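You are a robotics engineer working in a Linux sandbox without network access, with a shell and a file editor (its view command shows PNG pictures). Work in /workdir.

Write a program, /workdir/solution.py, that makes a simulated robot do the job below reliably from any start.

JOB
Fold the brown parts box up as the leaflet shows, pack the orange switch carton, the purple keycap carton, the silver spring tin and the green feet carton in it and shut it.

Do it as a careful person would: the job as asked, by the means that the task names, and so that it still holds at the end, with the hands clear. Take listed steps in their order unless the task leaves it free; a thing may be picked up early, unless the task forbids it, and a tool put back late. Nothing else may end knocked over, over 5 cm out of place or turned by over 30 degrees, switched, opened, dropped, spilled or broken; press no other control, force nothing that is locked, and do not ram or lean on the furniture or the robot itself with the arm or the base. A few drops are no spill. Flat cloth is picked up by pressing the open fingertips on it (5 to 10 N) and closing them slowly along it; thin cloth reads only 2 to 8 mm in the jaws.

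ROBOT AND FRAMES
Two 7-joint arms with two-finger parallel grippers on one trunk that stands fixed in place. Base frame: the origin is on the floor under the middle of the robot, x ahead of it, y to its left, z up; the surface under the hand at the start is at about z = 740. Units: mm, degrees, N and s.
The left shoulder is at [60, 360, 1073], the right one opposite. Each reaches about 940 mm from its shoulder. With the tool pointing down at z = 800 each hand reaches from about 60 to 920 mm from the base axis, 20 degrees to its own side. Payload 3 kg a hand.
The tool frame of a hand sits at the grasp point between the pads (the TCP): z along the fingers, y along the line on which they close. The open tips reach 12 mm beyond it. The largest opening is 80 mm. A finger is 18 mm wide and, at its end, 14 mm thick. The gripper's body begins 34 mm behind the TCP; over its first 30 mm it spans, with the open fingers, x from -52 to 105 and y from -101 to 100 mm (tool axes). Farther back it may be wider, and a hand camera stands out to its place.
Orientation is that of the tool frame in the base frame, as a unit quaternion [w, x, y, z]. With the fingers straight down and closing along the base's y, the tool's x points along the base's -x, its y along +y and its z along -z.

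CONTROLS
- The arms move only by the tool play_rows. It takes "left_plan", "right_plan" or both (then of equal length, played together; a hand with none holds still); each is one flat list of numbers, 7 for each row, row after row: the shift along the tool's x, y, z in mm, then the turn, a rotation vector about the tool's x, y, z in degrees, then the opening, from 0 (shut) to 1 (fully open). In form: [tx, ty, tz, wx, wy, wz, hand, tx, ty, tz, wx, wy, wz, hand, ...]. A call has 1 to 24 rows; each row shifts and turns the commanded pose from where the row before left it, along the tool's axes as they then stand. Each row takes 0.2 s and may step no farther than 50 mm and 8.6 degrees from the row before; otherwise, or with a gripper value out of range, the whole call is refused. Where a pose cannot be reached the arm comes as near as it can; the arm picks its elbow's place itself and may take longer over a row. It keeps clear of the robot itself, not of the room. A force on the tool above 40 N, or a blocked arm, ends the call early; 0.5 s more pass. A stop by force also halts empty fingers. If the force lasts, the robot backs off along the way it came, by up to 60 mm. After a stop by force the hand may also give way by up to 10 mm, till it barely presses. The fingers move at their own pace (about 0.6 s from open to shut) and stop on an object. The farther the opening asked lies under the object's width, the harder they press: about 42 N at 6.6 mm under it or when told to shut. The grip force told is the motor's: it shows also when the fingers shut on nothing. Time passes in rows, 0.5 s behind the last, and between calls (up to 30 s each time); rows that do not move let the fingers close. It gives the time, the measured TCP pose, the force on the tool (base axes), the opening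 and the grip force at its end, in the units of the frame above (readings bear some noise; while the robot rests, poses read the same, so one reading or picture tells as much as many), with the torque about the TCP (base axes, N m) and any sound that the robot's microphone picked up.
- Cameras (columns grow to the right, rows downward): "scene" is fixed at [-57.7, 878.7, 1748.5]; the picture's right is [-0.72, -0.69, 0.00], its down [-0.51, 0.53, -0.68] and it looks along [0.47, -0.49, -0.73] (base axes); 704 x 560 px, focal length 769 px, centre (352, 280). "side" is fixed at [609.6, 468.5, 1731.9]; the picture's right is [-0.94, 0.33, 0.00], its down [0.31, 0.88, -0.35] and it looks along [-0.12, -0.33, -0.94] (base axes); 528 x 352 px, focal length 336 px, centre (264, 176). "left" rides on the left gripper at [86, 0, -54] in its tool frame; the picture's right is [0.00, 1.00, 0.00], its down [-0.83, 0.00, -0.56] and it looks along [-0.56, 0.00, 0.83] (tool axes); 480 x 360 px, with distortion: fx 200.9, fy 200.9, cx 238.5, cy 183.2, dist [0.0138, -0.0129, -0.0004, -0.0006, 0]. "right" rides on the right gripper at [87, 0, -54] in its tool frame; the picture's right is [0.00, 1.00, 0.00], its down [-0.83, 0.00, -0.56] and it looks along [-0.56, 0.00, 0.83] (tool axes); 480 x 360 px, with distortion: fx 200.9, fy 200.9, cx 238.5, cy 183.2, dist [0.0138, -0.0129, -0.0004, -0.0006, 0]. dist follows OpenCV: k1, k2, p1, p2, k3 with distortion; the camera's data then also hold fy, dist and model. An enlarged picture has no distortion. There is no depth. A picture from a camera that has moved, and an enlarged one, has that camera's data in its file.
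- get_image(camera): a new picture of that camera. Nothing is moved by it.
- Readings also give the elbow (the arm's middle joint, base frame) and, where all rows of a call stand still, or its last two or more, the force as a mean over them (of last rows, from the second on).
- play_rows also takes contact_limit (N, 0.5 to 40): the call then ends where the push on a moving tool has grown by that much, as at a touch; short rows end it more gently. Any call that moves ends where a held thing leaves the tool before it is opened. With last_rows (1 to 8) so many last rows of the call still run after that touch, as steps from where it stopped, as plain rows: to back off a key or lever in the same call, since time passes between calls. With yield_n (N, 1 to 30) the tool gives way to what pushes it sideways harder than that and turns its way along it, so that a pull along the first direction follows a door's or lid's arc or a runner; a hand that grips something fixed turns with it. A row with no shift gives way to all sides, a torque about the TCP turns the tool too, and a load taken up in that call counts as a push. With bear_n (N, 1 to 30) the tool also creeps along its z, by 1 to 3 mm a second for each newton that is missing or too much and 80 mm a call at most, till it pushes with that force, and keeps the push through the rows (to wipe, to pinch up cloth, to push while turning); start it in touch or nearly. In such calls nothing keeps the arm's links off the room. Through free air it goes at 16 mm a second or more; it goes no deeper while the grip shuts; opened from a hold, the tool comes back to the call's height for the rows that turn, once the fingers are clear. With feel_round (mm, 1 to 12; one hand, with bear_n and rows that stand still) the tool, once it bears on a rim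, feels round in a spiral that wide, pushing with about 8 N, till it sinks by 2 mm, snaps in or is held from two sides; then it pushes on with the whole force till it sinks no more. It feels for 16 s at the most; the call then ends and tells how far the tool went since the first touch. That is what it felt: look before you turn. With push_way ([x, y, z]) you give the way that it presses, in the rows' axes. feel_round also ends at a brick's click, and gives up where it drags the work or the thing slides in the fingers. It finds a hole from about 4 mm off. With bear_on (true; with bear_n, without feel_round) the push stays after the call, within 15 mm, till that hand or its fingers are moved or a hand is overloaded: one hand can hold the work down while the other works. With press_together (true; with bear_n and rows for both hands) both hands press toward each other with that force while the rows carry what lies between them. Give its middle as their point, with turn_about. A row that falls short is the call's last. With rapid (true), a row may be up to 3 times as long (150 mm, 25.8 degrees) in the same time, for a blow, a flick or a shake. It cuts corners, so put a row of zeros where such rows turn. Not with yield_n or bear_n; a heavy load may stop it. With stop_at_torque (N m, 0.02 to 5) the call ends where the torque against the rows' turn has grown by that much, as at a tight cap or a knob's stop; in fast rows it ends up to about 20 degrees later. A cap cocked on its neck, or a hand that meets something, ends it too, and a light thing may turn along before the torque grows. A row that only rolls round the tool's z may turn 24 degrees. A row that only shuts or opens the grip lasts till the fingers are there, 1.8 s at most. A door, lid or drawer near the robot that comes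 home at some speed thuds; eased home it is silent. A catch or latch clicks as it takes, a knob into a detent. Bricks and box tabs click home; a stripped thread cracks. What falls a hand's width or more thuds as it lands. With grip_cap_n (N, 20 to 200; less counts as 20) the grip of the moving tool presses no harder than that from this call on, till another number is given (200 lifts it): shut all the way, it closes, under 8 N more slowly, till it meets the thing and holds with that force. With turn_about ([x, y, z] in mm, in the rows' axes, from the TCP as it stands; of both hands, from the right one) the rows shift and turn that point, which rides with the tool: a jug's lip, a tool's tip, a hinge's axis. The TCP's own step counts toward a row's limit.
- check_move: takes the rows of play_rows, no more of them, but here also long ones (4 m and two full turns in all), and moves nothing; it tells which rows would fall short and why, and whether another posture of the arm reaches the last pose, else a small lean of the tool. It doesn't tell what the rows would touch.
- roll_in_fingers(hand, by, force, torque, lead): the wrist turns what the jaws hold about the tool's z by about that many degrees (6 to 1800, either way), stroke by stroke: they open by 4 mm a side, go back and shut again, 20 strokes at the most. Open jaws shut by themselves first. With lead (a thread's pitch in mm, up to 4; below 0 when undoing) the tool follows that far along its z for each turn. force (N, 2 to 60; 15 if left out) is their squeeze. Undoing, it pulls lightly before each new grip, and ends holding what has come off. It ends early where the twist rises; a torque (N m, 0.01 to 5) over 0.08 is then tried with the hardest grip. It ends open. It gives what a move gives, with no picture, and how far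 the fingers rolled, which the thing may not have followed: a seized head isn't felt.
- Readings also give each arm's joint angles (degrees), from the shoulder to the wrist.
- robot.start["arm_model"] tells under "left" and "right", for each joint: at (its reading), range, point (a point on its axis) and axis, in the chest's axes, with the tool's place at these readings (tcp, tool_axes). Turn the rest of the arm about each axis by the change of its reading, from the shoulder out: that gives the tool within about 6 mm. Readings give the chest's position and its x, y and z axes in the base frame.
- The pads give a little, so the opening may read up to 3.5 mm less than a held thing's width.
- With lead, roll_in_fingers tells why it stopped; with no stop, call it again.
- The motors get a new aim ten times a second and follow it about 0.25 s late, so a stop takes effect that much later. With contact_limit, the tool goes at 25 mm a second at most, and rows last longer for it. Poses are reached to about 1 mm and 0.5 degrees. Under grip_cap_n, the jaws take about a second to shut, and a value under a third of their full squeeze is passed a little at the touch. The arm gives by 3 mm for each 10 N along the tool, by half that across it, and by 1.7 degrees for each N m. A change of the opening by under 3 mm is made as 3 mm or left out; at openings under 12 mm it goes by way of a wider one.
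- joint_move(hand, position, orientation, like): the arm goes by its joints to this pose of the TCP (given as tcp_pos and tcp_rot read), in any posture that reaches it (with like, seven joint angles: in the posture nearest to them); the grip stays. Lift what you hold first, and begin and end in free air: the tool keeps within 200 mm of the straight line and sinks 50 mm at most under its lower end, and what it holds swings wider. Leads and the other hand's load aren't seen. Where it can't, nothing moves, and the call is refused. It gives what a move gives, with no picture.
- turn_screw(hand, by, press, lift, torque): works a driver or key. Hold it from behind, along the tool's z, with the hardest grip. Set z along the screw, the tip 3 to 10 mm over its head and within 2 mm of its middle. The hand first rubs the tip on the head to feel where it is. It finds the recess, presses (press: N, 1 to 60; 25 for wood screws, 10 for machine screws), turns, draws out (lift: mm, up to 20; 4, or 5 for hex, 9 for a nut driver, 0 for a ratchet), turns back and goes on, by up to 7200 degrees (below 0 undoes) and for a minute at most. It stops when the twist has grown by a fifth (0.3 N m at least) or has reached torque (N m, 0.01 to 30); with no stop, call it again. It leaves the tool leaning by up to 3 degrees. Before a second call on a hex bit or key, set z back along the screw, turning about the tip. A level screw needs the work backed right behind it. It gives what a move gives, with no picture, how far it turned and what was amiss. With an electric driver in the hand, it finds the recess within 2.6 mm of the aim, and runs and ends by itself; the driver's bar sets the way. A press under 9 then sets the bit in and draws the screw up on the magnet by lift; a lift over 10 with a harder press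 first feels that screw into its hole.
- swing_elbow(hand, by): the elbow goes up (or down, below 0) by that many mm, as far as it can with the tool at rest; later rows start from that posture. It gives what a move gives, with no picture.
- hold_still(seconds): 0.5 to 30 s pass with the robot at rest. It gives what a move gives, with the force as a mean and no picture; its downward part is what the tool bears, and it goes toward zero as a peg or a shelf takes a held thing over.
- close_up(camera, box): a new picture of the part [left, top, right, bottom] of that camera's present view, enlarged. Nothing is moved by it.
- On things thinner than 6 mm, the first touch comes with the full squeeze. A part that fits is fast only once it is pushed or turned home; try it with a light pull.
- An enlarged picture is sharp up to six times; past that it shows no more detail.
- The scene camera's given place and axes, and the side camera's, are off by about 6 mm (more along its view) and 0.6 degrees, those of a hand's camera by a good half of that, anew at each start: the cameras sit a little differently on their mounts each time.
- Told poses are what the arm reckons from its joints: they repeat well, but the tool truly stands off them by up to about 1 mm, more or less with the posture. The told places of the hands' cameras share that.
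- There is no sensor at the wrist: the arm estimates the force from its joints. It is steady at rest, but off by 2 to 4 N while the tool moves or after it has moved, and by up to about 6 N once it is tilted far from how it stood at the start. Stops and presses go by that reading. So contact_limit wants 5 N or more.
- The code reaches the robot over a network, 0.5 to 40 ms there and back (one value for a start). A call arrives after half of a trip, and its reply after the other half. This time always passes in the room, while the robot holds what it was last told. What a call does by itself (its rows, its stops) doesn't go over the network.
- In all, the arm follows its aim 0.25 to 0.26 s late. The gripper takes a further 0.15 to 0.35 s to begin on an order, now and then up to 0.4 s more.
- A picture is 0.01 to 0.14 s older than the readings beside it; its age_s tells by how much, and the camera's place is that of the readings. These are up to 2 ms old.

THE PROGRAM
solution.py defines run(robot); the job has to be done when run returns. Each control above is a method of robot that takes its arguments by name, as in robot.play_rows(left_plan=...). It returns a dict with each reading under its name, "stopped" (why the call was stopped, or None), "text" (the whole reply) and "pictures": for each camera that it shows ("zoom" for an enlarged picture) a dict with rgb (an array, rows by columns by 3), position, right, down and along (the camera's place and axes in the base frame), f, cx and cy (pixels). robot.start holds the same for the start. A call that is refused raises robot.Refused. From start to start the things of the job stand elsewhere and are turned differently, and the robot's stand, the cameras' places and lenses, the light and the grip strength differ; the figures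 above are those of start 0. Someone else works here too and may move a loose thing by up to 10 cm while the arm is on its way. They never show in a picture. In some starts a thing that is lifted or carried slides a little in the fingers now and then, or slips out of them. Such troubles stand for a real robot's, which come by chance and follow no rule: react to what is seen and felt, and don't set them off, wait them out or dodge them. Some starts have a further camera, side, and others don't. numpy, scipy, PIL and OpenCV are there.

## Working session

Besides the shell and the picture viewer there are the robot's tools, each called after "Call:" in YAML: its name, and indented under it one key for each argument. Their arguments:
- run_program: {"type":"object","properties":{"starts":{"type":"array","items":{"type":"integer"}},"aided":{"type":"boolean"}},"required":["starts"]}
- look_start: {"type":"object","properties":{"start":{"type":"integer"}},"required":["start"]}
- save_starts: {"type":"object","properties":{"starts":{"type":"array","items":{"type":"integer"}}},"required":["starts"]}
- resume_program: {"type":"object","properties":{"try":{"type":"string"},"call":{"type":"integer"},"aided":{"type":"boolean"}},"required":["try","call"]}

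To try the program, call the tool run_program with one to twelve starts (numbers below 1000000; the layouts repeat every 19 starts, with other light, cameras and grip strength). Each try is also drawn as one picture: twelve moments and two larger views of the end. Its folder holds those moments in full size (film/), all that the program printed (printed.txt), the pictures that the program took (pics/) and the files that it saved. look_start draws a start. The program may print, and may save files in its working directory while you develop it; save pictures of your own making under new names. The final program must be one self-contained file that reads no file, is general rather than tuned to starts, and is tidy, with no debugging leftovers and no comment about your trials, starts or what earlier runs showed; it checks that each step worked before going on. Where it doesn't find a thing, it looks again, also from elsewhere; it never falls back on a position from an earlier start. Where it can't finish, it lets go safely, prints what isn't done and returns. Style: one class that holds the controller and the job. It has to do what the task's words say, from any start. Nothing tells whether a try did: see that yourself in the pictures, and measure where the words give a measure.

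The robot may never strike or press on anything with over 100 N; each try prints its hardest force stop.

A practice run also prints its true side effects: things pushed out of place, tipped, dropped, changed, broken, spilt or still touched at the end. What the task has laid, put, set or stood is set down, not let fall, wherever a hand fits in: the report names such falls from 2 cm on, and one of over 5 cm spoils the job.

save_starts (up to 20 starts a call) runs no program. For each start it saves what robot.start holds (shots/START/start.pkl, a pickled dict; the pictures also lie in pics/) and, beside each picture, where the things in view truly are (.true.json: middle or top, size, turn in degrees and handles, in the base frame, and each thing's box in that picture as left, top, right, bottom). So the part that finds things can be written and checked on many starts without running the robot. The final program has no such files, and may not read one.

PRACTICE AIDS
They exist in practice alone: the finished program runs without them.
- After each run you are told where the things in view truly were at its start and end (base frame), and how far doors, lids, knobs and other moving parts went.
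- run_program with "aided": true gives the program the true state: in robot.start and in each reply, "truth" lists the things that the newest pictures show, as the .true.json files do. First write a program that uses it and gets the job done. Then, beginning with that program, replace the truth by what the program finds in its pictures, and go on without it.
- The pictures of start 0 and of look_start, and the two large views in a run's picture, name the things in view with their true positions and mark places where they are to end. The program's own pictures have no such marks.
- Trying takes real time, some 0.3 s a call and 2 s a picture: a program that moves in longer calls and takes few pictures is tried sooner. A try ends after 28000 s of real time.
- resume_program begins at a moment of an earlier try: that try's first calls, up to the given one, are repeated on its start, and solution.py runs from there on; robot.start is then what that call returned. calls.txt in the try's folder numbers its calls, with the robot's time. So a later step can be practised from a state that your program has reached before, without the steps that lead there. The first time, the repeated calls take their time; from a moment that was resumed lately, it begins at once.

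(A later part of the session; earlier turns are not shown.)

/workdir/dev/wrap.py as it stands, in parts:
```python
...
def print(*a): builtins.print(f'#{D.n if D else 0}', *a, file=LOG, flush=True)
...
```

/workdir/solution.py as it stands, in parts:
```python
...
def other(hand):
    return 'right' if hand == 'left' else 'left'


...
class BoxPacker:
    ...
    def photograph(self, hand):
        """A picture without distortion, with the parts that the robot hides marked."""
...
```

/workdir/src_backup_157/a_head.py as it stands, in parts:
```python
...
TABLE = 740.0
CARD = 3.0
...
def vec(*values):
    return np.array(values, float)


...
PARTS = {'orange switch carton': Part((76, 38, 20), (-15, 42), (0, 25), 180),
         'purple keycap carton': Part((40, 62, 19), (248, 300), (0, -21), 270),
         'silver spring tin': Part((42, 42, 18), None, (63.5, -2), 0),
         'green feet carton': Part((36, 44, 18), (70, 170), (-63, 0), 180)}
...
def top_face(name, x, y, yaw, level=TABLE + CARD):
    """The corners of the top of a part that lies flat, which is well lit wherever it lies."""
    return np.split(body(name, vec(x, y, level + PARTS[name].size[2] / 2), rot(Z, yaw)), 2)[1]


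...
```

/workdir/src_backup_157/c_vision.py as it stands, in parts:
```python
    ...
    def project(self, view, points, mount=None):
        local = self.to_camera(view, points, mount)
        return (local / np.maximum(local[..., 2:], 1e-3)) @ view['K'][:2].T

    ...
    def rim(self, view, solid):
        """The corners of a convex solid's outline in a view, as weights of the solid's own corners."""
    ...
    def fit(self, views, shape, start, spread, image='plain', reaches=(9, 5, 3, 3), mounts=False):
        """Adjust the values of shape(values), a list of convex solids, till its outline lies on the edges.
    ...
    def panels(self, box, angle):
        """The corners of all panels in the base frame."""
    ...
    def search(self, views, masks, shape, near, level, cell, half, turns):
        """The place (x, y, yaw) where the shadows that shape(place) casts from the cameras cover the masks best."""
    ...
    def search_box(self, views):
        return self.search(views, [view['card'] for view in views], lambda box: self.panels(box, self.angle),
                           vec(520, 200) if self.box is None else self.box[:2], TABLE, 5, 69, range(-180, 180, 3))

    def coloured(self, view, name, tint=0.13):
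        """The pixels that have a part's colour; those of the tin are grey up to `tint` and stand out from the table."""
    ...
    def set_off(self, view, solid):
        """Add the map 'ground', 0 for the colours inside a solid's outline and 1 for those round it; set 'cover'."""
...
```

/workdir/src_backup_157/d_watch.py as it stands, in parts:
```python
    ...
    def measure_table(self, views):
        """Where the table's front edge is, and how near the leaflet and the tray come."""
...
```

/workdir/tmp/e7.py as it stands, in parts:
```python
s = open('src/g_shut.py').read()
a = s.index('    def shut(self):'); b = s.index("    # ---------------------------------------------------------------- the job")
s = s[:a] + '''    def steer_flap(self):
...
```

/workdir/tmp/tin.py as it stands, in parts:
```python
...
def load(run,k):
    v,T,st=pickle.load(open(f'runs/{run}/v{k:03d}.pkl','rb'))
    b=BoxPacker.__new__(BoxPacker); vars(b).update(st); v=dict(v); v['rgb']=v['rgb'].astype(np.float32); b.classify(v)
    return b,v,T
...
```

View /workdir/tmp/o8023.png

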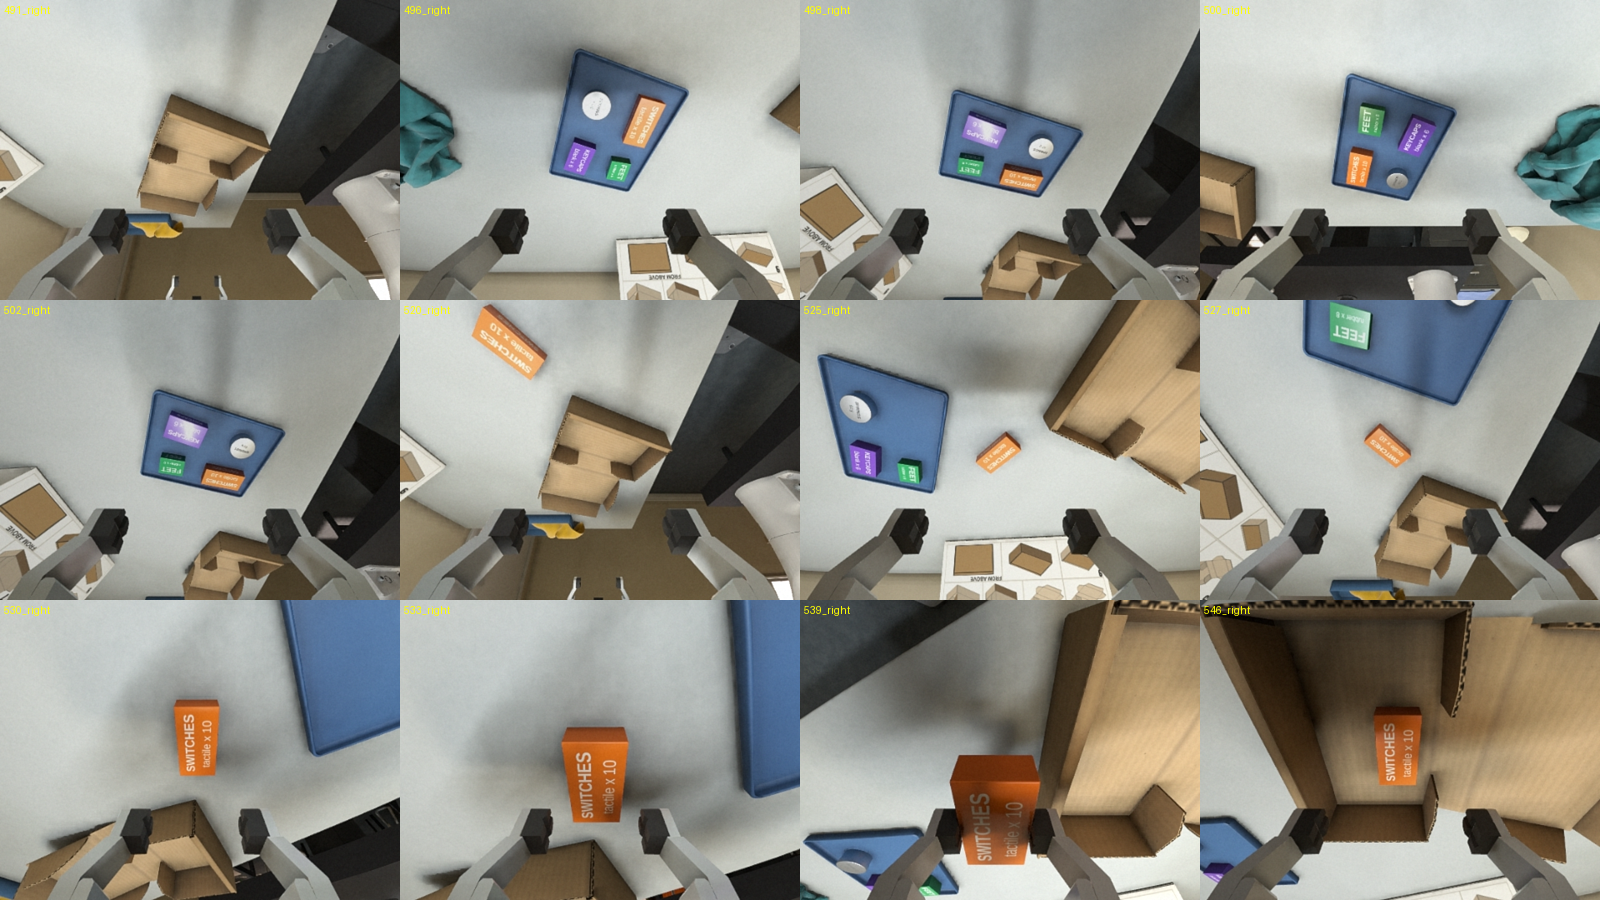

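```bash
cd /workdir && grep -n "def search_part" -A48 solution.py; grep -n "def fit_part" -A50 solution.py; grep -n "^PARTS" -B3 -A10 solution.py; grep -n "def .*mask\|def coloured\|def colour\|def photograph\|^class \|def view" solution.py; cat runs/158_start8023/pics/496_right.json; ls tmp/*.py | head -80
```

```text
628:    def search_part(self, views, name, near):
629-        part = PARTS[name]
630-        masks = [self.coloured(view, name) for view in views]
631-        for _ in range(3):
632-            rough = self.search(views, masks, lambda place: [top_face(name, *place)], near,
633-                                TABLE + CARD + part.size[2], 2.5, 30, range(0, 180, 10) if part.hues else [0])
634-            place = self.fit_part(views, name, (*rough, TABLE + CARD))
635-            if place is not None:
636-                return place
637-            for view, mask in zip(views, masks):
638-                mask &= self.silhouette(view, [top_face(name, *rough)]) == 0
639-        return None
640-
641-    def fit_upset(self, views, masks, name, near, stance, level):
642-        """How well a part that rests about like `stance` on `level` covers the masks, and how it then lies."""
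643-        corners = body(name, 0, stance)
644-        lit = slice(None) if PARTS[name].hues else corners[:, 2] > 8
645-        height = level + corners[:, 2].max()
646-
647-        def pose(place, change=(0,) * 6):
648-            return vec(*place[:2], height) + change[:3], rot(change[3:], 2) @ rot(Z, place[2]) @ stance
649-
650-        place = self.search(views, masks, lambda place: [body(name, *pose(place))[lit]], near, height, 2.5, 40,
651-                            range(0, 180, 15))
652-        votes = [(mask - 0.4) * ~self.cover(view, pose(place)[0]) for view, mask in zip(views, masks)]
653-
654-        def cost(change):
655-            solid = body(name, *pose(place, change))
656-            agreement = sum(vote[self.silhouette(view, [solid[lit]]) > 0].sum() for view, vote in zip(views, votes))
657-            return 30 * abs(min(solid[:, 2]) - level) ** 0.7 + 2 * np.hypot(*change[3:5]) - agreement
658-
659-        best = np.zeros(6)
660-        for step in (10, 6, 3):
661-            options = {'initial_simplex': best + step * np.eye(7, 6), 'maxfev': 200}
662-            best = minimize(cost, best, method='Nelder-Mead', options=options).x
663-        return -cost(best), pose(place, best)
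664-
665-    def search_upset(self, views, name, near):
666-        """The middle and the axes of a part that may stand, lean or lie on something, or None if it is not seen."""
667-        masks = [self.coloured(view, name) for view in views]
668-        rests = [(np.eye(3), 0), (np.eye(3), 20), (rot(X, 90), 0), (rot(Y, 90), 0)]
669-        merit, pose = max((self.fit_upset(views, masks, name, near, stance, TABLE + CARD + up) for stance, up in rests),
670-                          key=lambda fit: fit[0])
671-        return pose if merit > (400 if PARTS[name].hues else 80) else None
672-
673-    # ---------------------------------------------------------------- keeping track of the box
674-
675-    def lookout(self, hand, middle=None, camera=90, toward=90, lean=15, offset=(0, 190)):
676-        """A pose high on the hand's own side from which its camera sees the box; given for the left hand."""
617:    def fit_part(self, views, name, place):
618-        """A part's (x, y, yaw, level) fitted from near `place`, or None if it is not seen there."""
619-        spread = [6, 6, 6 if PARTS[name].hues else 0.1, 2 if len(views) > 1 else 0.1]
620-        for reaches in ((8, 5), (4, 3), (3, 3)):
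621-            areas = [self.set_off(view, top_face(name, *place)) for view in views]
622-            place, tally = self.fit(views, lambda values: [top_face(name, *values)], place, spread, 'ground', reaches)
623-        found, sought = tally.sum(0)
624-        masks = [self.coloured(view, name, 0.25) for view in views]  # the tin mirrors the card and the room
625-        share = np.mean([mask[area].sum() / (area.sum() + 1) for mask, area in zip(masks, areas)])
626-        return place if found > 0.65 * sought + 3 and share > 0.2 else None
627-
628-    def search_part(self, views, name, near):
629-        part = PARTS[name]
630-        masks = [self.coloured(view, name) for view in views]
631-        for _ in range(3):
632-            rough = self.search(views, masks, lambda place: [top_face(name, *place)], near,
633-                                TABLE + CARD + part.size[2], 2.5, 30, range(0, 180, 10) if part.hues else [0])
634-            place = self.fit_part(views, name, (*rough, TABLE + CARD))
635-            if place is not None:
636-                return place
637-            for view, mask in zip(views, masks):
638-                mask &= self.silhouette(view, [top_face(name, *rough)]) == 0
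639-        return None
640-
641-    def fit_upset(self, views, masks, name, near, stance, level):
642-        """How well a part that rests about like `stance` on `level` covers the masks, and how it then lies."""
643-        corners = body(name, 0, stance)
644-        lit = slice(None) if PARTS[name].hues else corners[:, 2] > 8
645-        height = level + corners[:, 2].max()
646-
647-        def pose(place, change=(0,) * 6):
648-            return vec(*place[:2], height) + change[:3], rot(change[3:], 2) @ rot(Z, place[2]) @ stance
649-
650-        place = self.search(views, masks, lambda place: [body(name, *pose(place))[lit]], near, height, 2.5, 40,
651-                            range(0, 180, 15))
652-        votes = [(mask - 0.4) * ~self.cover(view, pose(place)[0]) for view, mask in zip(views, masks)]
653-
654-        def cost(change):
655-            solid = body(name, *pose(place, change))
656-            agreement = sum(vote[self.silhouette(view, [solid[lit]]) > 0].sum() for view, vote in zip(views, votes))
657-            return 30 * abs(min(solid[:, 2]) - level) ** 0.7 + 2 * np.hypot(*change[3:5]) - agreement
658-
659-        best = np.zeros(6)
660-        for step in (10, 6, 3):
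661-            options = {'initial_simplex': best + step * np.eye(7, 6), 'maxfev': 200}
662-            best = minimize(cost, best, method='Nelder-Mead', options=options).x
663-        return -cost(best), pose(place, best)
664-
665-    def search_upset(self, views, name, near):
666-        """The middle and the axes of a part that may stand, lean or lie on something, or None if it is not seen."""
667-        masks = [self.coloured(view, name) for view in views]
137-
138-# size: along the tool's x, between the fingers, height; hues: the colour's range; place and turn: in the box
139-Part = namedtuple('Part', 'size hues place turn')
140:PARTS = {'orange switch carton': Part((76, 38, 20), (-15, 42), (0, 25), 180),
141-         'purple keycap carton': Part((40, 62, 19), (248, 300), (0, -21), 270),
142-         'silver spring tin': Part((42, 42, 18), None, (63.5, -2), 0),
143-         'green feet carton': Part((36, 44, 18), (70, 170), (-63, 0), 180)}
144-
145-
146-def body(name, middle, R):
147-    """The corners of a part, those of its top last."""
148-    (length, width, height), hues, *_ = PARTS[name]
149-    if hues:
150-        outline = list(itertools.product((-length / 2, length / 2), (-width / 2, width / 2)))
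161:class Role(namedtuple('Role', 'name worker camera slant y')):
181:class Setback(Exception):
185:class Impasse(Exception):
189:class BoxPacker:
374:    def photograph(self, hand):
552:    def search(self, views, masks, shape, near, level, cell, half, turns):
581:    def coloured(self, view, name, tint=0.13):
641:    def fit_upset(self, views, masks, name, near, stance, level):
{"position": [498.1, -225.0, 1003.3], "right": [-0.0029, 1.0, 0.0036], "down": [0.826, 0.0003, 0.5637], "along": [0.5637, 0.0046, -0.826], "f": 200.9, "cx": 238.5, "cy": 183.2, "fy": 200.9, "dist": [0.0138, -0.0129, -0.0004, -0.0006, 0], "model": "radial", "age_s": 0.034}tmp/arms.py
tmp/arms2.py
tmp/arms3.py
tmp/arms4.py
tmp/arms5.py
tmp/body.py
tmp/body2.py
tmp/body3.py
tmp/c1.py
tmp/c2.py
tmp/c3.py
tmp/c4.py
tmp/chain.py
tmp/e.py
tmp/e1.py
tmp/e2.py
tmp/e3.py
tmp/e4.py
tmp/e5.py
tmp/e6.py
tmp/e7.py
tmp/e8.py
tmp/e9.py
tmp/el.py
tmp/fw.py
tmp/g.py
tmp/g_shut_134.py
tmp/h1.py
tmp/ik.py
tmp/j.py
tmp/j2.py
tmp/k.py
tmp/last.py
tmp/lay.py
tmp/lint.py
tmp/pinc.py
tmp/pinf.py
tmp/q1.py
tmp/q2.py
tmp/q3.py
tmp/q4.py
tmp/q5.py
tmp/q6.py
tmp/q7.py
tmp/q8.py
tmp/roles.py
tmp/roles2.py
tmp/roles3.py
tmp/roles4.py
tmp/s.py
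tmp/sol.py
tmp/t1.py
tmp/tin.py
tmp/tin2.py
tmp/tin3.py
tmp/touch.py
tmp/touch2.py
tmp/touch3.py
tmp/v.py
tmp/w.py
tmp/wt.py
```

```bash
cd /workdir && sed -n 189,235p solution.py; sed -n 370,385p solution.py; sed -n 440,616p solution.py; cat tmp/tin3.py; sed -n 1365,1450p solution.py
```

```text
class BoxPacker:
    def __init__(self, robot):
        self.robot = robot
        self.readings = dict(robot.start)
        self.aim = {hand: self.measured(hand) for hand in HANDS}
        self.clicks = 0
        self.mount = {hand: np.zeros(6) for hand in HANDS}
        self.white = {}
        self.edge, self.leaflet = 200, 925
        self.tray = self.tray_middle = None
        self.tried = []
        self.untouched = True
        self.box = None
        self.angle = dict.fromkeys(CREASES, 0.0)
        self.locked = ()
        self.packed = set()
        self.seen = {}
        self.missed = []

    # ---------------------------------------------------------------- moving

    def call(self, control, **arguments):
        try:
            reply = getattr(self.robot, control)(**arguments)
        except self.robot.Refused as why:
            raise Setback(f'{control} was refused: {why}') from None
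        self.readings.update(reply)
        self.clicks += str(reply.get('heard')).count('click')
        return reply

    def wait(self, seconds):
        self.call('hold_still', seconds=seconds)

    def measured(self, hand):
        w, *xyz = self.readings[f'{hand}_tcp_rot']
        return (vec(*self.readings[f'{hand}_tcp_pos']), Rotation.from_quat([*xyz, w]).as_matrix(),
                float(np.clip(self.readings[f'{hand}_gripper_width'], 0, OPEN)))

    def width(self, hand):
        return self.measured(hand)[2]

    def lag(self, hand):
        """How far the hand stands off its aim, in box axes: the arm gives to what pushes it."""
        return rot(Z, -self.box[2]) @ (self.measured(hand)[0] - self.aim[hand][0])

    def force(self, hand):
        return rot(Z, -self.box[2]) @ vec(*self.readings[f'{hand}_wrist_force'])
            self.take_posture(hand, self.aim[hand], joints + (swing - joints[2]) * vec(-1, 0, 1, 0, 0, 0, 0))

    # ---------------------------------------------------------------- seeing

    def photograph(self, hand):
        """A picture without distortion, with the parts that the robot hides marked."""
        picture = self.call('get_image', camera=hand)['pictures'][hand]
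        K = np.array([[picture['f'], 0, picture['cx']], [0, picture.get('fy', picture['f']), picture['cy']], [0, 0, 1]])
        rgb = np.asarray(picture['rgb'], np.float32)
        maps = cv2.initUndistortRectifyMap(K, np.asarray(picture.get('dist', np.zeros(5)), float), None, K,
                                           rgb.shape[1::-1], cv2.CV_32FC1)
        view = {'hand': hand, 'K': K, 'eye': vec(*picture['position']),
                'axes': np.array([picture[key] for key in ('right', 'down', 'along')], float),
                'rgb': cv2.remap(rgb, *maps, cv2.INTER_LINEAR, borderMode=cv2.BORDER_REPLICATE)}
        robot = []
        for which in HANDS:
        """The corners of a convex solid's outline in a view, as weights of the solid's own corners."""
        depth = self.to_camera(view, solid)[:, 2] - 15
        own = np.eye(len(solid))
        weights = [*own[depth > 0], *((depth[i] * own[j] - depth[j] * own[i]) / (depth[i] - depth[j])
                                      for i in np.flatnonzero(depth > 0) for j in np.flatnonzero(depth <= 0))]
        if len(weights) < 3:
            return own[:0]
        weights = np.array(weights)
        pixels = self.project(view, weights @ solid).astype(np.float32)
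        return weights[cv2.convexHull(pixels, returnPoints=False).ravel()]

    def silhouette(self, view, solids):
        mask = np.zeros(view['rgb'].shape[:2], np.uint8)
        for solid in solids:
            corners = self.rim(view, solid) @ solid
            if len(corners) > 2:
                cv2.fillPoly(mask, [np.round(8 * self.project(view, corners)).astype(np.int32)], 1, shift=3)
        return mask

    def outline(self, view, solids, cover):
        """Spots along the visible outline of solids, as weights of all their corners, and its normals."""
        starts = np.cumsum([0, *map(len, solids)])
        spots, normals = [np.zeros((0, starts[-1]))], [np.zeros((0, 2))]
        for solid, start in zip(solids, starts):
            rim = self.rim(view, solid)
            pixels = self.project(view, rim @ solid)
            for i in range(len(rim)):
                count = round(np.linalg.norm((rim[i] - rim[i - 1]) @ solid) / 4)
                du, dv = pixels[i] - pixels[i - 1]
                if count and np.hypot(du, dv) > 1:
                    t = (np.arange(count)[:, None] + 0.5) / count
                    spots.append(np.zeros((count, starts[-1])))
                    spots[-1][:, start:start + len(solid)] = rim[i - 1] + (rim[i] - rim[i - 1]) * t
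                    normals.append(np.tile(vec(dv, -du) / np.hypot(du, dv), (count, 1)))
        spots, normals = np.vstack(spots), np.vstack(normals)
        across = self.project(view, spots @ np.vstack(solids))[:, None] + normals[:, None] * vec(-3, 2, 4)[:, None]
        free = (self.lookup(self.silhouette(view, solids), across[:, 1:]) < 0.3).all(1)
        free &= (self.lookup(cover, across, outside=1) < 0.01).all(1)
        return spots[free], normals[free]

    def edges(self, image, pixels, normals, reach):
        """How far along each normal the image steps up from about 0 toward 1; NaN where it does not."""
        offsets = np.arange(-reach - 2.5, reach + 2.6, 0.5)
        line = self.lookup(image, pixels[:, None] + normals[:, None] * offsets[:, None], outside=np.nan)
        inside, outside, slope = line[:, :-10], line[:, 10:], line[:, 7:-3] - line[:, 3:-7]
        offsets = offsets[5:-5]
        good = (outside - inside > 0.3) & (inside < 0.45 * outside)
        merit = np.where(good, np.nan_to_num(slope) * (1 - 0.3 * (offsets / reach) ** 2), 0)
        near = np.abs(offsets - offsets[merit.argmax(1), None]) < 1.1
        weight = np.where(near, np.maximum(np.nan_to_num(slope), 0) ** 3, 0)
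        return np.where(merit.max(1) > 0.12, weight @ offsets / (weight.sum(1) + 1e-9), np.nan)

    def fit(self, views, shape, start, spread, image='plain', reaches=(9, 5, 3, 3), mounts=False):
        """Adjust the values of shape(values), a list of convex solids, till its outline lies on the edges.

        With `mounts` the last twelve values are the errors of the two cameras' mounts.
        Gives the values and, for each view, how many outline spots were found and how many looked for.
        """
        def mount(values, view):
            return values[-12:].reshape(2, 6)[list(HANDS).index(view['hand'])] if mounts else None

        start, spread = np.array(start, float), np.array(spread, float)
        values = start.copy()
        for reach in reaches:
            solids = shape(values)
            trials = [(trial, np.vstack(shape(trial))) for trial in values + 0.05 * np.eye(len(values))]
            slopes, misses, tally = [np.zeros((0, len(values)))], [[]], []
            for view in views:
                spots, normals = self.outline(view, solids, view['cover'])
                pixels = self.project(view, spots @ np.vstack(solids))
                miss = self.edges(view[image], pixels, normals, reach)
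                found = np.isfinite(miss)
                moves = [((self.project(view, spots[found] @ corners, mount(trial, view)) - pixels[found])
                          * normals[found]).sum(1) / 0.05 for trial, corners in trials]
                slopes.append(np.array(moves).T)
                misses.append(miss[found])
                tally.append(((np.abs(miss[found]) < 1.5).sum(), len(miss)))
            slope, miss, change = np.vstack(slopes), np.concatenate(misses), np.zeros(len(values))
            for scale in (reach / 2, reach / 4, reach / 6):
                weight = 0.4 / (1 + ((miss - slope @ change) / scale) ** 2)
                change = np.linalg.solve(slope.T * weight @ slope + np.diag(spread ** -2),
                                         slope.T @ (weight * miss) + (start - values) / spread ** 2)
            values += change
            if mounts:
                self.mount = dict(zip(HANDS, values[-12:].reshape(2, 6).copy()))
        return values, np.array(tally)

    def panels(self, box, angle):
        """The corners of all panels in the base frame."""
        placed = {'floor': (rot(Z, box[2]), vec(*box[:2], TABLE))}
        for name, (parent, crease, azimuth, _) in list(PANELS.items())[1:]:
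            R, origin = placed[parent]
            fold = rot(heading(azimuth - 90), angle.get(name, 0))
            placed[name] = R @ fold, origin + R @ (crease - fold @ crease)
        return [PANELS[name][3] @ R.T + origin for name, (R, origin) in placed.items()]

    def fit_box(self, views, spread=(6, 6, 3), reaches=(9, 5, 3, 3)):
        """The box's place and the angles of its raised panels, with the tally of the fit."""
        raised = [name for name in CREASES if self.angle[name] > 0 and name not in self.locked]

        def shape(values):
            return self.panels(values, {**self.angle, **dict(zip(raised, values[3:]))})

        values, tally = self.fit(views, shape, [*self.box, *(self.angle[name] for name in raised)],
                                 [*spread, *[4] * len(raised)], reaches=reaches)
        return values[:3], dict(zip(raised, np.maximum(values[3:], 0))), tally.sum(0)

    def mismatch(self, views, angle):
        """How many pixels tell against the box having these angles."""
        solids = self.panels(self.box, {**self.angle, **angle})
        return sum(((self.silhouette(view, solids) != view['card']) & ~view['hidden']).sum() for view in views)

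    def search(self, views, masks, shape, near, level, cell, half, turns):
        """The place (x, y, yaw) where the shadows that shape(place) casts from the cameras cover the masks best."""
        xs, ys = np.arange(200, 950, cell), np.arange(-450, 750, cell)
        xs, ys = (np.pad(v, half, 'reflect', reflect_type='odd') for v in (xs, ys))
        spots = block(xs, ys, [level]).reshape(len(xs), len(ys), 3)
        on_table = (spots[..., 0] > self.edge + 15) & (spots[..., 0] < self.leaflet + 10)
        maps = [((2 * self.sample(view, mask, spots) - 1) * self.visible(view, spots) * on_table).astype(np.float32)
                for view, mask in zip(views, masks)]
        best = -np.inf
        for yaw in turns:
            score = 0
            for view, seen in zip(views, maps):
                shadow = np.zeros((2 * half + 1, 2 * half + 1), np.uint8)
                for solid in shape((*near, yaw)):
                    rays = solid - view['eye']
                    cast = (view['eye'] + rays * (level - view['eye'][2]) / rays[:, 2:])[:, :2]
                    corners = np.round((cast - near)[:, ::-1] / cell + half).astype(np.int32)
                    cv2.fillPoly(shadow, [cv2.convexHull(corners)], 1)
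                pattern = 2.0 * shadow - cv2.dilate(shadow, np.ones((half // 5 | 1,) * 2, np.uint8))
                score = score + cv2.matchTemplate(seen, pattern.astype(np.float32), cv2.TM_CCORR)
            i, j = np.unravel_index(score.argmax(), score.shape)
            if score[i, j] > best:
                best, place = score[i, j], vec(xs[i + half], ys[j + half], yaw)
        return place

    def search_box(self, views):
        return self.search(views, [view['card'] for view in views], lambda box: self.panels(box, self.angle),
                           vec(520, 200) if self.box is None else self.box[:2], TABLE, 5, 69, range(-180, 180, 3))

    def coloured(self, view, name, tint=0.13):
        """The pixels that have a part's colour; those of the tin are grey up to `tint` and stand out from the table."""
        rgb = cv2.GaussianBlur(view['rgb'], (0, 0), 0.8)
        hue, saturation, _ = cv2.split(cv2.cvtColor(rgb / self.white[view['hand']], cv2.COLOR_RGB2HSV))
        if PARTS[name].hues:
            low, high = PARTS[name].hues
            brown = (hue > 26) & (hue < 50) & (rgb[..., 0] < 235)
            return (saturation > 0.13) & ((hue - low) % 360 < high - low) & ~brown
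        span = view['K'][0, 0] * PARTS[name].size[0] / (view['eye'][2] - TABLE - 20)
        grey = saturation < tint
        shade = gaussian_filter(rgb[..., 1] * grey, 3) / (gaussian_filter(1.0 * grey, 3) + 1e-6)
        even = grey & ~binary_dilation(grey & (np.abs(rgb[..., 1] - shade) > 6))
        _, areas = cv2.connectedComponents(even.astype(np.uint8), connectivity=4)
        table = even & (np.bincount(areas.ravel())[areas] > 2 * span ** 2)
        return binary_opening(grey & ~table, iterations=2)

    def cover(self, view, point):
        """The pixels where the robot, or a panel that stands before a point, hides what lies there."""
        before = [panel for panel in self.panels(self.box, self.angle)
                  if np.prod((np.array([view['eye'], point]) - panel[0]) @ (panel[len(panel) // 2] - panel[0])) < 0]
        return view['hidden'] | (self.silhouette(view, before) > 0)

    def set_off(self, view, solid):
        """Add the map 'ground', 0 for the colours inside a solid's outline and 1 for those round it; set 'cover'."""
        view['cover'] = self.cover(view, solid.mean(0))
        mask = self.silhouette(view, [solid])
        ring = cv2.dilate(mask, np.ones((25, 25))) - cv2.dilate(mask, np.ones((5, 5)))
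        bins = tuple(np.moveaxis(view['rgb'].clip(0, 255).astype(int) // 8, -1, 0))
        shares = []
        for area in (cv2.erode(mask, np.ones((5, 5))), ring):
            counts = np.zeros((32, 32, 32))
            np.add.at(counts, bins, area * ~view['cover'])
            shares.append(gaussian_filter(counts, 1.0)[bins] / (counts.sum() + 1) + 1e-6)
        view['ground'] = (shares[1] / sum(shares)).astype(np.float32)
        return (mask > 0) & ~view['cover']

import sys; sys.path.insert(0,'tmp')
from tin import *
import os
from multiprocessing import Pool
name='silver spring tin'
def shares(b,v,place):
    spread=[6,6,.1,.1]
    for reaches in ((8, 5), (4, 3), (3, 3)):
        area=b.set_off(v, top_face(name, *place))
        place, tally = b.fit([v], lambda values: [top_face(name, *values)], place, spread, 'ground', reaches)
    f,s=tally.sum(0)
    return f>0.65*s+3,[b.coloured(v,name,t)[area].sum()/(area.sum()+1) for t in (.13,.2,.25,.3)],place
def one(run):
    out=[]; rng=np.random.default_rng(0)
    for f in sorted(glob.glob(f'runs/{run}/v*.pkl')):
        k=int(f[-7:-4]); v,T,st=pickle.load(open(f,'rb'))
        if v['hand']!='right' or name not in T or not st.get('locked') or len(st.get('packed',()))!=2 or st['angle']['back wall']>40 or v['eye'][2]>1020: continue
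        b,v,T=load(run,k); t=T[name]
        if t.get('tilt',0)%180 or t['centre'][2]>756: continue
        p=vec(*t['centre'][:2],0,t['foot_top_z'][0])
        c=b.project(v,vec(*p[:2],761))
        if not(60<c[0]<420 and 60<c[1]<260): continue
        out.append((run,k,1,*shares(b,v,p)[:2]))
        for q in [b.own_place(name)]+[p+vec(*circle(rng.uniform(0,360))*rng.uniform(45,110),0,0) for _ in range(3)]:
            if np.hypot(*(q-p)[:2])>40:
                ok,sh,pl=shares(b,v,q)
                if np.hypot(*(pl-p)[:2])>10: out.append((run,k,0,ok,sh))
    return out
if __name__=='__main__':
    runs={d.split('start')[1]:os.path.basename(d) for d in sorted(glob.glob('runs/1*')) if len(glob.glob(d+'/v*.pkl'))>60}
    with Pool(2) as p: R=sum(p.map(one,list(runs.values())),[])
    P=[r for r in R if r[2]]; N=[r for r in R if not r[2]]
    print(len(runs),len(P),len(N),'outline ok',sum(r[3] for r in P),sum(r[3] for r in N))
    for i,t in enumerate((.13,.2,.25,.3)): print(t,'missed',[(r[0][9:],r[1]) for r in P if r[3] and r[4][i]<=.2][:8],sum(r[3] and r[4][i]<=.2 for r in P),'false',[(r[0][9:],r[1],round(r[4][i],2)) for r in N if r[3] and r[4][i]>.2][:8])
    print([(r[0],r[1]) for r in P if not r[3]][:10])
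        """Come down on a part, looking again on the way, and grip it. Gives the pose of the grip."""
        width, place = PARTS[name].size[1], self.seen[name]
        camera = wrap(2 * (place[2] if PARTS[name].hues else self.box[2]), 540) / 2

        def grip(up=0.0, opening=width + 13):
            turn = wrap(2 * (place[2] - camera)) / 2 if PARTS[name].hues else 0
            return tip((*place[:2], place[3] + 9 + up), tool(camera + turn), opening)

        self.missed.append(grip())
        for up in (85, 30):
            self.travel({'right': grip(up)}, 0)
            self.play({'right': [grip(up)]})
            seen = self.fit_part([self.photograph('right')], name, place)
            if seen is None and len(self.missed) == 1:
                raise Setback(f'the {name} has moved')
            place = place if seen is None else seen
        self.play({'right': [grip(30)]})
        if self.lower(grip()) > 3:
            raise Setback(f'the fingers cannot get round the {name}')
        self.play({'right': [grip(opening=0)]})
        if not self.holds(name):
            raise Setback(f'the fingers missed the {name}')
        self.missed = []
        return grip(opening=0)

    def holds(self, name):
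        return -5 < self.width('right') - PARTS[name].size[1] < 2

    def set_down(self, name):
        """Take the held part over the front wall, at once down to where a fall does no harm, and into its place."""
        (x, y), turn = PARTS[name].place, PARTS[name].turn

        def at(y, up):
            return tip((x, y, CARD + 9 + up), tool(turn), 0)

        self.approach('right', at(-105, 60), 84)
        if not self.holds(name):
            raise Setback(f'the {name} has slipped')
        self.move('right', [at(y - 12, 60), at(y, 58), at(y, 40)])
        left = self.lower(self.to_base(at(y, 6)))
        if left > 5:
            raise Setback(f'something is in the way of the {name}')
        if left < 1.5:
            self.move('right', [at(y, -1)], 2)
        self.release()

    def carry(self, name):
        """Take a part to its place; one that cannot go there is put back where it lay."""
        grip = self.pick(name)
        try:
            self.set_down(name)
        except Setback:
            if self.width('right') > 13:
                self.travel({'right': grip}, 90)
                self.lower(shifted(grip, -5 * Z), 4)
                self.release()
            self.seen[name] = self.measured('right')[0]
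            raise
        self.seen[name] = self.own_place(name)
        self.nudge('right', opening=OPEN)

    def pack(self, name):
        """Carry a part to its place unless it already lies there, and note where it is then seen."""
        self.packed.discard(name)
        self.stand_aside('left')
        self.seen[name] = place = self.find_part(name)
        if not self.is_own_place(name, place):
            self.carry(name)
            place = self.fit_part([self.photograph('right')], name, self.own_place(name))
        if place is not None:
            self.seen[name] = place
            self.packed.add(name)

    def own_place(self, name):
        return vec(*self.at((*PARTS[name].place, 0))[:2], self.box[2] + PARTS[name].turn, TABLE + CARD)

    def is_own_place(self, name, place):
        off = place - self.own_place(name)
        return np.hypot(*off[:2]) < 8 and (not PARTS[name].hues or abs(wrap(2 * off[2])) / 2 < 10)

    def is_packed(self, name):
        return name in self.packed and self.is_own_place(name, self.seen[name])

    # ---------------------------------------------------------------- shutting

    def behind_lid(self, back, lid, along=55, lean=55, depth=3, opening=OPEN):
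```

```bash
cd /workdir && sed -n 384,438p solution.py; cat tmp/tin.py | head -30
```

```text
        robot = []
        for which in HANDS:
            point, R, opening = self.measured(which)
            parts = gripper(opening)
            if which != hand:
                parts += [block((-55, 110), (-20, 20), (-90, -42)), block((-70, 70), (-70, 90), (-360, -108))]
            robot += [part @ R.T + point for part in parts]
        view['hidden'] = cv2.dilate(self.silhouette(view, robot), np.ones((9, 9), np.uint8)) > 0
        if hand not in self.white:
            self.white[hand] = self.table_colour(view)
        return self.classify(view)

    def classify(self, view):
        """Add three maps: 'plain' is 1 on the table and 0 on card in any shade, 'card' marks the brown pixels,
        'cover' those where no outline can be made out."""
        red, green, blue = np.moveaxis(view['rgb'] / self.white[view['hand']], -1, 0)
        view['plain'] = ((blue - 0.62 * red) / 0.38).astype(np.float32)
        red, green, blue = (cv2.GaussianBlur(c, (0, 0), 0.8) for c in (red, green, blue))
        warmth = (red - blue) / (red + green + blue + 0.05)
        shadow = np.interp(red, (0.35, 0.65), (0.14, 0.085))  # the card's glow warms the shadows on the table
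        view['card'] = (warmth > shadow) & (warmth < 0.33) & (green < red) & (green > blue) & (red > 0.12)
        view['cover'] = view['hidden'] | (np.maximum(red, blue) < 0.4) & ~view['card']
        return view

    def table_colour(self, view):
        spots = block(np.arange(400, 760, 6), np.arange(-350, 560, 6), [TABLE])
        rgb = self.sample(view, view['rgb'], spots)[self.visible(view, spots)]
        warmth = (rgb[:, 0] - rgb[:, 2]) / (rgb.sum(1) + 1)
        grey = (warmth > -0.08) & (warmth < 0.1) & (rgb.min(1) > 60)
        if grey.sum() < 100:
            raise Setback('the table is not in view')
        return np.median(rgb[grey & (warmth <= np.percentile(warmth[grey], 70))], 0)

    def to_camera(self, view, points, mount=None):
        mount = self.mount[view['hand']] if mount is None else mount
        return ((points - view['eye']) @ view['axes'].T - mount[:3]) @ rot(mount[3:])

    def project(self, view, points, mount=None):
        local = self.to_camera(view, points, mount)
        return (local / np.maximum(local[..., 2:], 1e-3)) @ view['K'][:2].T

    @staticmethod
    def lookup(image, pixels, outside=0):
        """An image's values at pixel coordinates of any shape."""
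        flat = np.clip(pixels, -9999, 9999).astype(np.float32).reshape(-1, 2)
        rows = np.resize(flat, (len(flat) // 1000 + 1, 1000, 2))
        values = cv2.remap(image.astype(np.float32), rows, None, cv2.INTER_LINEAR, borderValue=outside)
        return values.reshape(-1, *image.shape[2:])[:len(flat)].reshape(pixels.shape[:-1] + image.shape[2:])

    def sample(self, view, image, points):
        return self.lookup(image, self.project(view, points))

    def visible(self, view, points):
        return self.sample(view, ~view['hidden'], points) > 0.99

import pickle,sys,glob,numpy as np,cv2
exec(''.join(open(f).read() for f in sorted(glob.glob('src/*.py'))))
def load(run,k):
    v,T,st=pickle.load(open(f'runs/{run}/v{k:03d}.pkl','rb'))
    b=BoxPacker.__new__(BoxPacker); vars(b).update(st); v=dict(v); v['rgb']=v['rgb'].astype(np.float32); b.classify(v)
    return b,v,T
def parts(b,views,name,place):
    spread = [6, 6, 6 if PARTS[name].hues else 0.1, 2 if len(views) > 1 else 0.1]
    for reaches in ((8, 5), (4, 3), (3, 3)):
        areas = [b.set_off(view, top_face(name, *place)) for view in views]
        place, tally = b.fit(views, lambda values: [top_face(name, *values)], place, spread, 'ground', reaches)
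    share = np.mean([b.coloured(view, name)[area].sum() / (area.sum() + 1) for view, area in zip(views, areas)])
    return place,tally.sum(0),share
if __name__=='__main__':
    name='silver spring tin'; ims=[]
    for k in (90,96,99,109,110):
        b,v,T=load('151_start7006',k); t=T[name]; p=vec(*t['centre'][:2],0,743)
        pl,tal,sh=parts(b,[v],name,p); print(k,(pl-p).round(1),tal,round(sh,2))
        c=b.project(v,top_face(name,*pl)).mean(0).astype(int); sl=np.s_[c[1]-60:c[1]+60,c[0]-60:c[0]+60]
        col=[v['rgb'][sl]*1.5,np.dstack([v['ground'][sl]*255]*3),np.dstack([b.coloured(v,name)[sl]*255.,v['cover'][sl]*128.,v['cover'][sl]*128.])]
        ims.append(np.vstack(col))
    cv2.imwrite('tmp/m.png',cv2.resize(np.hstack(ims).clip(0,255).astype('u1')[...,::-1],None,fx=2,fy=2,interpolation=0))
```

```bash
cd /workdir && grep -n "mounts=True" -B22 -A8 solution.py | sed -n 1,70p
cat > tmp/off.py <<'E'
import json,glob,sys,numpy as np,cv2
from PIL import Image
exec(open('solution.py').read())
class Fake:
    class Refused(Exception): pass
    def __init__(s,run): s.run=run; s.start={}; s.next=None
    def pic(s,n):
        d=json.load(open(f'runs/{s.run}/pics/{n}.json')); d['rgb']=np.array(Image.open(f'runs/{s.run}/pics/{n}.png').convert('RGB')); return d
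    def pose(s,n,hand):
        d=s.pic(n); C=np.array([d[k] for k in('right','down','along')]).T
        L=np.array([[0,1,0],[-.829,0,-.559],[-.559,0,.829]]).T
        R=Rotation.from_matrix(C@L.T); p=np.array(d['position'])-R.as_matrix()@[87,0,-54]
        x,y,z,w=R.as_quat()
        return {f'{hand}_tcp_pos':p,f'{hand}_tcp_rot':[w,x,y,z],f'{hand}_gripper_width':80}
    def get_image(s,camera): return {'pictures':{camera:s.pic(s.next)}}
def boot(run):
    r=Fake(run); r.start={**r.pose('000_left','left'),**r.pose('000_right','right')}
    return BoxPacker(r)
def view(b,n,other=None):
    hand=n[4:]; b.readings.update(b.robot.pose(n,hand))
    if other: b.readings.update(b.robot.pose(other,other[4:]))
    else: b.readings['left_tcp_pos']=[300,700,1200]
    b.robot.next=n; return b.photograph(hand)
E
```

```text
688-    def stand_aside(self, hand):
689-        self.travel({hand: self.aside(hand)}, 130)
690-
691-    def survey(self):
692-        """Look for the flat blank from one place after another."""
693-        for middle in ((520, 200), (520, 200), (460, 60), (600, 330), (600, 60), (460, 330)):
694-            try:
695-                return self.measure_blank(middle)
696-            except Setback as why:
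697-                print(f'looking for the blank: {why}')
698-                self.regroup()
699-        raise Impasse('the flat blank was not found')
700-
701-    def measure_blank(self, middle):
702-        """Find the blank, and from it the errors of the cameras' mounts and the free part of the table."""
703-        self.mount = {hand: np.zeros(6) for hand in HANDS}
704-        self.box = self.search_box(self.look(middle=middle))
705-        self.settle_arms()
706-        views = (self.look() + self.look(camera=180, toward=60, lean=25, offset=(-30, 140))
707-                 + self.look(camera=0, toward=130, lean=30, offset=(20, 140)))
708-        values, tally = self.fit(views, lambda values: self.panels(values, self.angle),
709-                                 [*self.box, *np.zeros(12)], [20, 20, 5, *[4, 4, 4, 0.5, 0.5, 0.5] * 2],
710:                                 reaches=(14, 9, 6, 4, 3, 3), mounts=True)
711-        if (tally[:, 0] <= 0.6 * tally[:, 1] + 20).any():
712-            raise Setback('its outline was not made out')
713-        self.box = values[:3]
714-        self.measure_table(views)
715-        self.travel({hand: self.lookout(hand) for hand in HANDS}, 130)
716-        self.settle_arms()
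717-
718-    def map_table(self, views):
```

```bash
cd /workdir && cat > tmp/off2.py <<'E'
import sys; sys.path.insert(0,'tmp')
from off import *
import os
from multiprocessing import Pool
def setup(run):
    b=boot(run)
    names=sorted(os.path.basename(f)[:-4] for f in glob.glob(f'runs/{run}/pics/*.png') if not os.path.basename(f).startswith('000'))
    def pair(i): return [view(b,names[2*i],names[2*i+1]),view(b,names[2*i+1],names[2*i])]
    b.box=b.search_box(pair(0))
    views=pair(1)+pair(2)+pair(3)
    values,tally=b.fit(views,lambda v:b.panels(v,b.angle),[*b.box,*np.zeros(12)],[20,20,5,*[4,4,4,.5,.5,.5]*2],reaches=(14,9,6,4,3,3),mounts=True)
    b.box=values[:3]; b.measure_table(views)
    first=next(i for i,n in enumerate(names) if i and n.endswith('right') and names[i-1].endswith('right') and int(n[:3])>400)
    b.box=vec(520,150,-24); b.angle={k:90. if 'side' in k or 'ear' in k or k in('front wall','wall top','inner wall') else 0. for k in b.angle}
    return b,names[first:],tally
def trace(b,views,name):
    part=PARTS[name]; masks=[b.coloured(v,name) for v in views]
    rough=b.search(views,masks,lambda p:[top_face(name,*p)],vec(*b.tray_middle),TABLE+CARD+part.size[2],2.5,30,range(0,180,10) if part.hues else [0])
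    place=(*rough,TABLE+CARD); spread=[6,6,6 if part.hues else .1,2]
    for reaches in ((8,5),(4,3),(3,3)):
        areas=[b.set_off(v,top_face(name,*place)) for v in views]
        place,tally=b.fit(views,lambda v:[top_face(name,*v)],place,spread,'ground',reaches)
    share=[round(b.coloured(v,name,.25)[a].sum()/(a.sum()+1),2) for v,a in zip(views,areas)]
    return rough,place,tally,share
if __name__=='__main__':
    b,names,t=setup('158_start8023'); print(names[:3],b.mount,b.white,b.tray_middle)
    views=[view(b,n) for n in names[:2]]
    for name in PARTS:
        r,p,t,s=trace(b,views,name); print(name,r,p.round(1),t.tolist(),s)
    name='orange switch carton'; r,p,t,s=trace(b,views,name); ims=[]
    for v in views:
        c=b.project(v,top_face(name,*p)).mean(0).astype(int); sl=np.s_[c[1]-50:c[1]+50,c[0]-50:c[0]+50]
        col=[cv2.resize(x.clip(0,255).astype('u1'),None,fx=4,fy=4,interpolation=0) for x in (v['rgb'][sl],np.dstack([v['ground'][sl]*255]*3),np.dstack([b.coloured(v,name)[sl]*255.,v['cover'][sl]*128.,v['cover'][sl]*128.]))]
        S=top_face(name,*p); pts=((b.project(v,b.rim(v,S)@S)-(c-50)+.5)*4).astype(np.int32)
        for x in col: cv2.polylines(x,[pts],True,(0,255,0),1)
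        ims.append(np.hstack(col))
    Image.fromarray(np.vstack(ims)).save('tmp/o2.png')
E
python3 tmp/off2.py
```

```text
['496_right', '498_right', '500_right'] {'left': array([-0.80646566,  0.69142332, -2.53831297,  0.01756337, -0.08445736,
        0.06421   ]), 'right': array([ 2.41379416, -1.32342517,  5.71479621, -0.18028423,  0.11285856,
        0.10915793])} {'left': array([198.42099, 204.92998, 199.9373 ], dtype=float32), 'right': array([163.3779 , 166.57812, 161.07812], dtype=float32)} [ 655. -225.]
orange switch carton [ 597.5 -165.   130. ] [ 604.  -163.2  146.1  743.5] [[12, 56], [13, 56]] [np.float64(0.44), np.float64(0.39)]
purple keycap carton [ 675. -255.   60.] [ 676.1 -255.8   67.8  743.5] [[52, 52], [51, 52]] [np.float64(0.96), np.float64(0.74)]
silver spring tin [ 580. -225.    0.] [ 581.4 -224.8   -0.   743.8] [[36, 36], [36, 36]] [np.float64(1.0), np.float64(0.98)]
green feet carton [ 702.5 -185.    70. ] [ 704.3 -185.3   77.6  743.9] [[40, 40], [40, 40]] [np.float64(0.94), np.float64(0.93)]
```

View /workdir/tmp/o2.png

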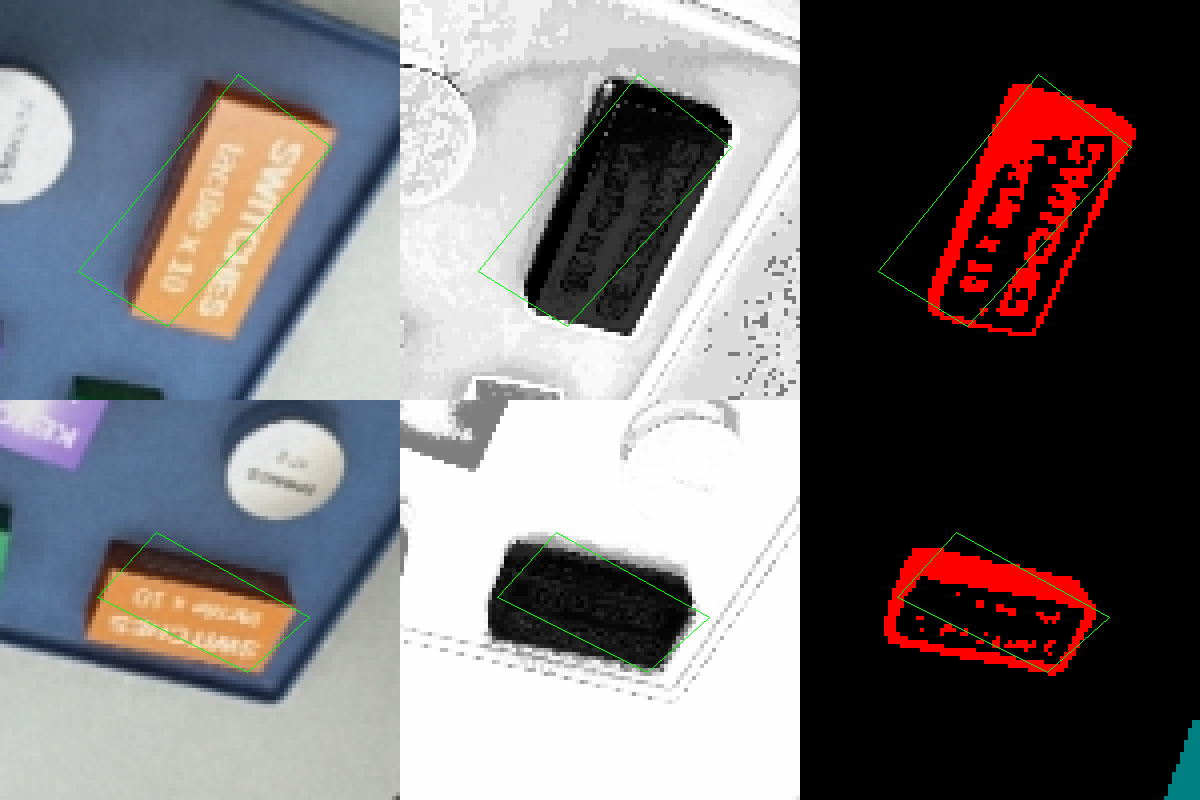

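```bash
cd /workdir && nproc && for r in 102 105 113 150 157 158; do echo $r $(ls runs/${r}_start*/pics/*.png 2>/dev/null | wc -l); done; grep -n "^from\|^import" solution.py; grep -n "self.coloured" solution.py; grep -n "def measure_table" -A32 solution.py; grep -n "def free_spot" -A22 solution.py
```

```text
2
102 1040
105 1008
113 1056
150 1195
157 1150
158 1150
9:import itertools
10:from collections import namedtuple
11:from contextlib import contextmanager, suppress
12:from functools import partial
14:import cv2
15:import numpy as np
16:from scipy.ndimage import binary_dilation, binary_opening, distance_transform_edt, gaussian_filter
17:from scipy.optimize import minimize
18:from scipy.spatial.transform import Rotation
624:        masks = [self.coloured(view, name, 0.25) for view in views]  # the tin mirrors the card and the room
630:        masks = [self.coloured(view, name) for view in views]
667:        masks = [self.coloured(view, name) for view in views]
733:    def measure_table(self, views):
734-        """Where the table's front edge is, and how near the leaflet and the tray come."""
735-        xs, ys, _, taken, blue = self.map_table(views)
736-        across = (taken & ~blue)[:, (ys > 40) & (ys < 400)].T
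737-        self.edge = np.percentile([xs[row & (xs < 480)].max(initial=150) for row in across], 75)
738-        self.leaflet = np.percentile([xs[row & (xs > self.edge + 400)].min(initial=1000) for row in across], 15) - 25
739-        i, j = np.nonzero(blue & (xs[:, None] > self.edge) & (xs[:, None] < self.leaflet) & (ys < 200))
740-        tray = np.column_stack([xs[i], ys[j]])
741-        self.tray = tray[:, 1].max(initial=-100)
742-        self.tray_middle = np.median(tray, 0) if len(tray) else vec(520, -170)
743-
744-    def free_spot(self, views, near, on_tray):
745-        """A spot with bare table or tray all round it, handy for the right arm and not far from `near`."""
746-        xs, ys, known, taken, blue = self.map_table(views)
747-        x, y = np.meshgrid(xs, ys, indexing='ij')
748-        room = 5 * distance_transform_edt((blue if on_tray else known & ~taken) & (x > self.edge) & (x < self.leaflet))
749-        handy = (self.bearing('right', (x, y))[0] > 440) & (x < 700) & (y > -300) & (y < self.box[1])
750-        best = np.argmax(40 * handy + np.minimum(room, 90) - 0.05 * np.hypot(x - near[0], y - near[1]))
751-        return vec(x.flat[best], y.flat[best], TABLE)
752-
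753-    def read_box(self, views, unsure):
754-        """Fit the box with the `unsure` angles as expected and as searched for.
755-
756-        Gives the better fit: its merit, which is over 0 if it can be trusted, the box's place and its angles.
757-        """
758-        self.box = self.fit_box(views, (15, 15, 6), (16, 10, 6, 3))[0]
759-        expected = dict(self.angle)
760-        fits = [(*self.fit_box(views, reaches=(5, 3, 3)), expected, -20)]
761-        for name in unsure:
762-            self.angle[name] = min(range(0, 121, 5), key=lambda a: self.mismatch(views, {name: a})
763-                                   + abs(a - expected[name]))
764-        fits.append((*self.fit_box(views, reaches=(12, 7, 4, 3)), self.angle, 0))
765-        box, refined, (found, sought), angle, _ = max(fits, key=lambda fit: 2 * fit[2][0] - fit[2][1] + fit[4])
744:    def free_spot(self, views, near, on_tray):
745-        """A spot with bare table or tray all round it, handy for the right arm and not far from `near`."""
746-        xs, ys, known, taken, blue = self.map_table(views)
747-        x, y = np.meshgrid(xs, ys, indexing='ij')
748-        room = 5 * distance_transform_edt((blue if on_tray else known & ~taken) & (x > self.edge) & (x < self.leaflet))
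749-        handy = (self.bearing('right', (x, y))[0] > 440) & (x < 700) & (y > -300) & (y < self.box[1])
750-        best = np.argmax(40 * handy + np.minimum(room, 90) - 0.05 * np.hypot(x - near[0], y - near[1]))
751-        return vec(x.flat[best], y.flat[best], TABLE)
752-
753-    def read_box(self, views, unsure):
754-        """Fit the box with the `unsure` angles as expected and as searched for.
755-
756-        Gives the better fit: its merit, which is over 0 if it can be trusted, the box's place and its angles.
757-        """
758-        self.box = self.fit_box(views, (15, 15, 6), (16, 10, 6, 3))[0]
759-        expected = dict(self.angle)
760-        fits = [(*self.fit_box(views, reaches=(5, 3, 3)), expected, -20)]
761-        for name in unsure:
762-            self.angle[name] = min(range(0, 121, 5), key=lambda a: self.mismatch(views, {name: a})
763-                                   + abs(a - expected[name]))
764-        fits.append((*self.fit_box(views, reaches=(12, 7, 4, 3)), self.angle, 0))
765-        box, refined, (found, sought), angle, _ = max(fits, key=lambda fit: 2 * fit[2][0] - fit[2][1] + fit[4])
766-        return found - 0.7 * sought - 40, box, {**angle, **refined}
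```

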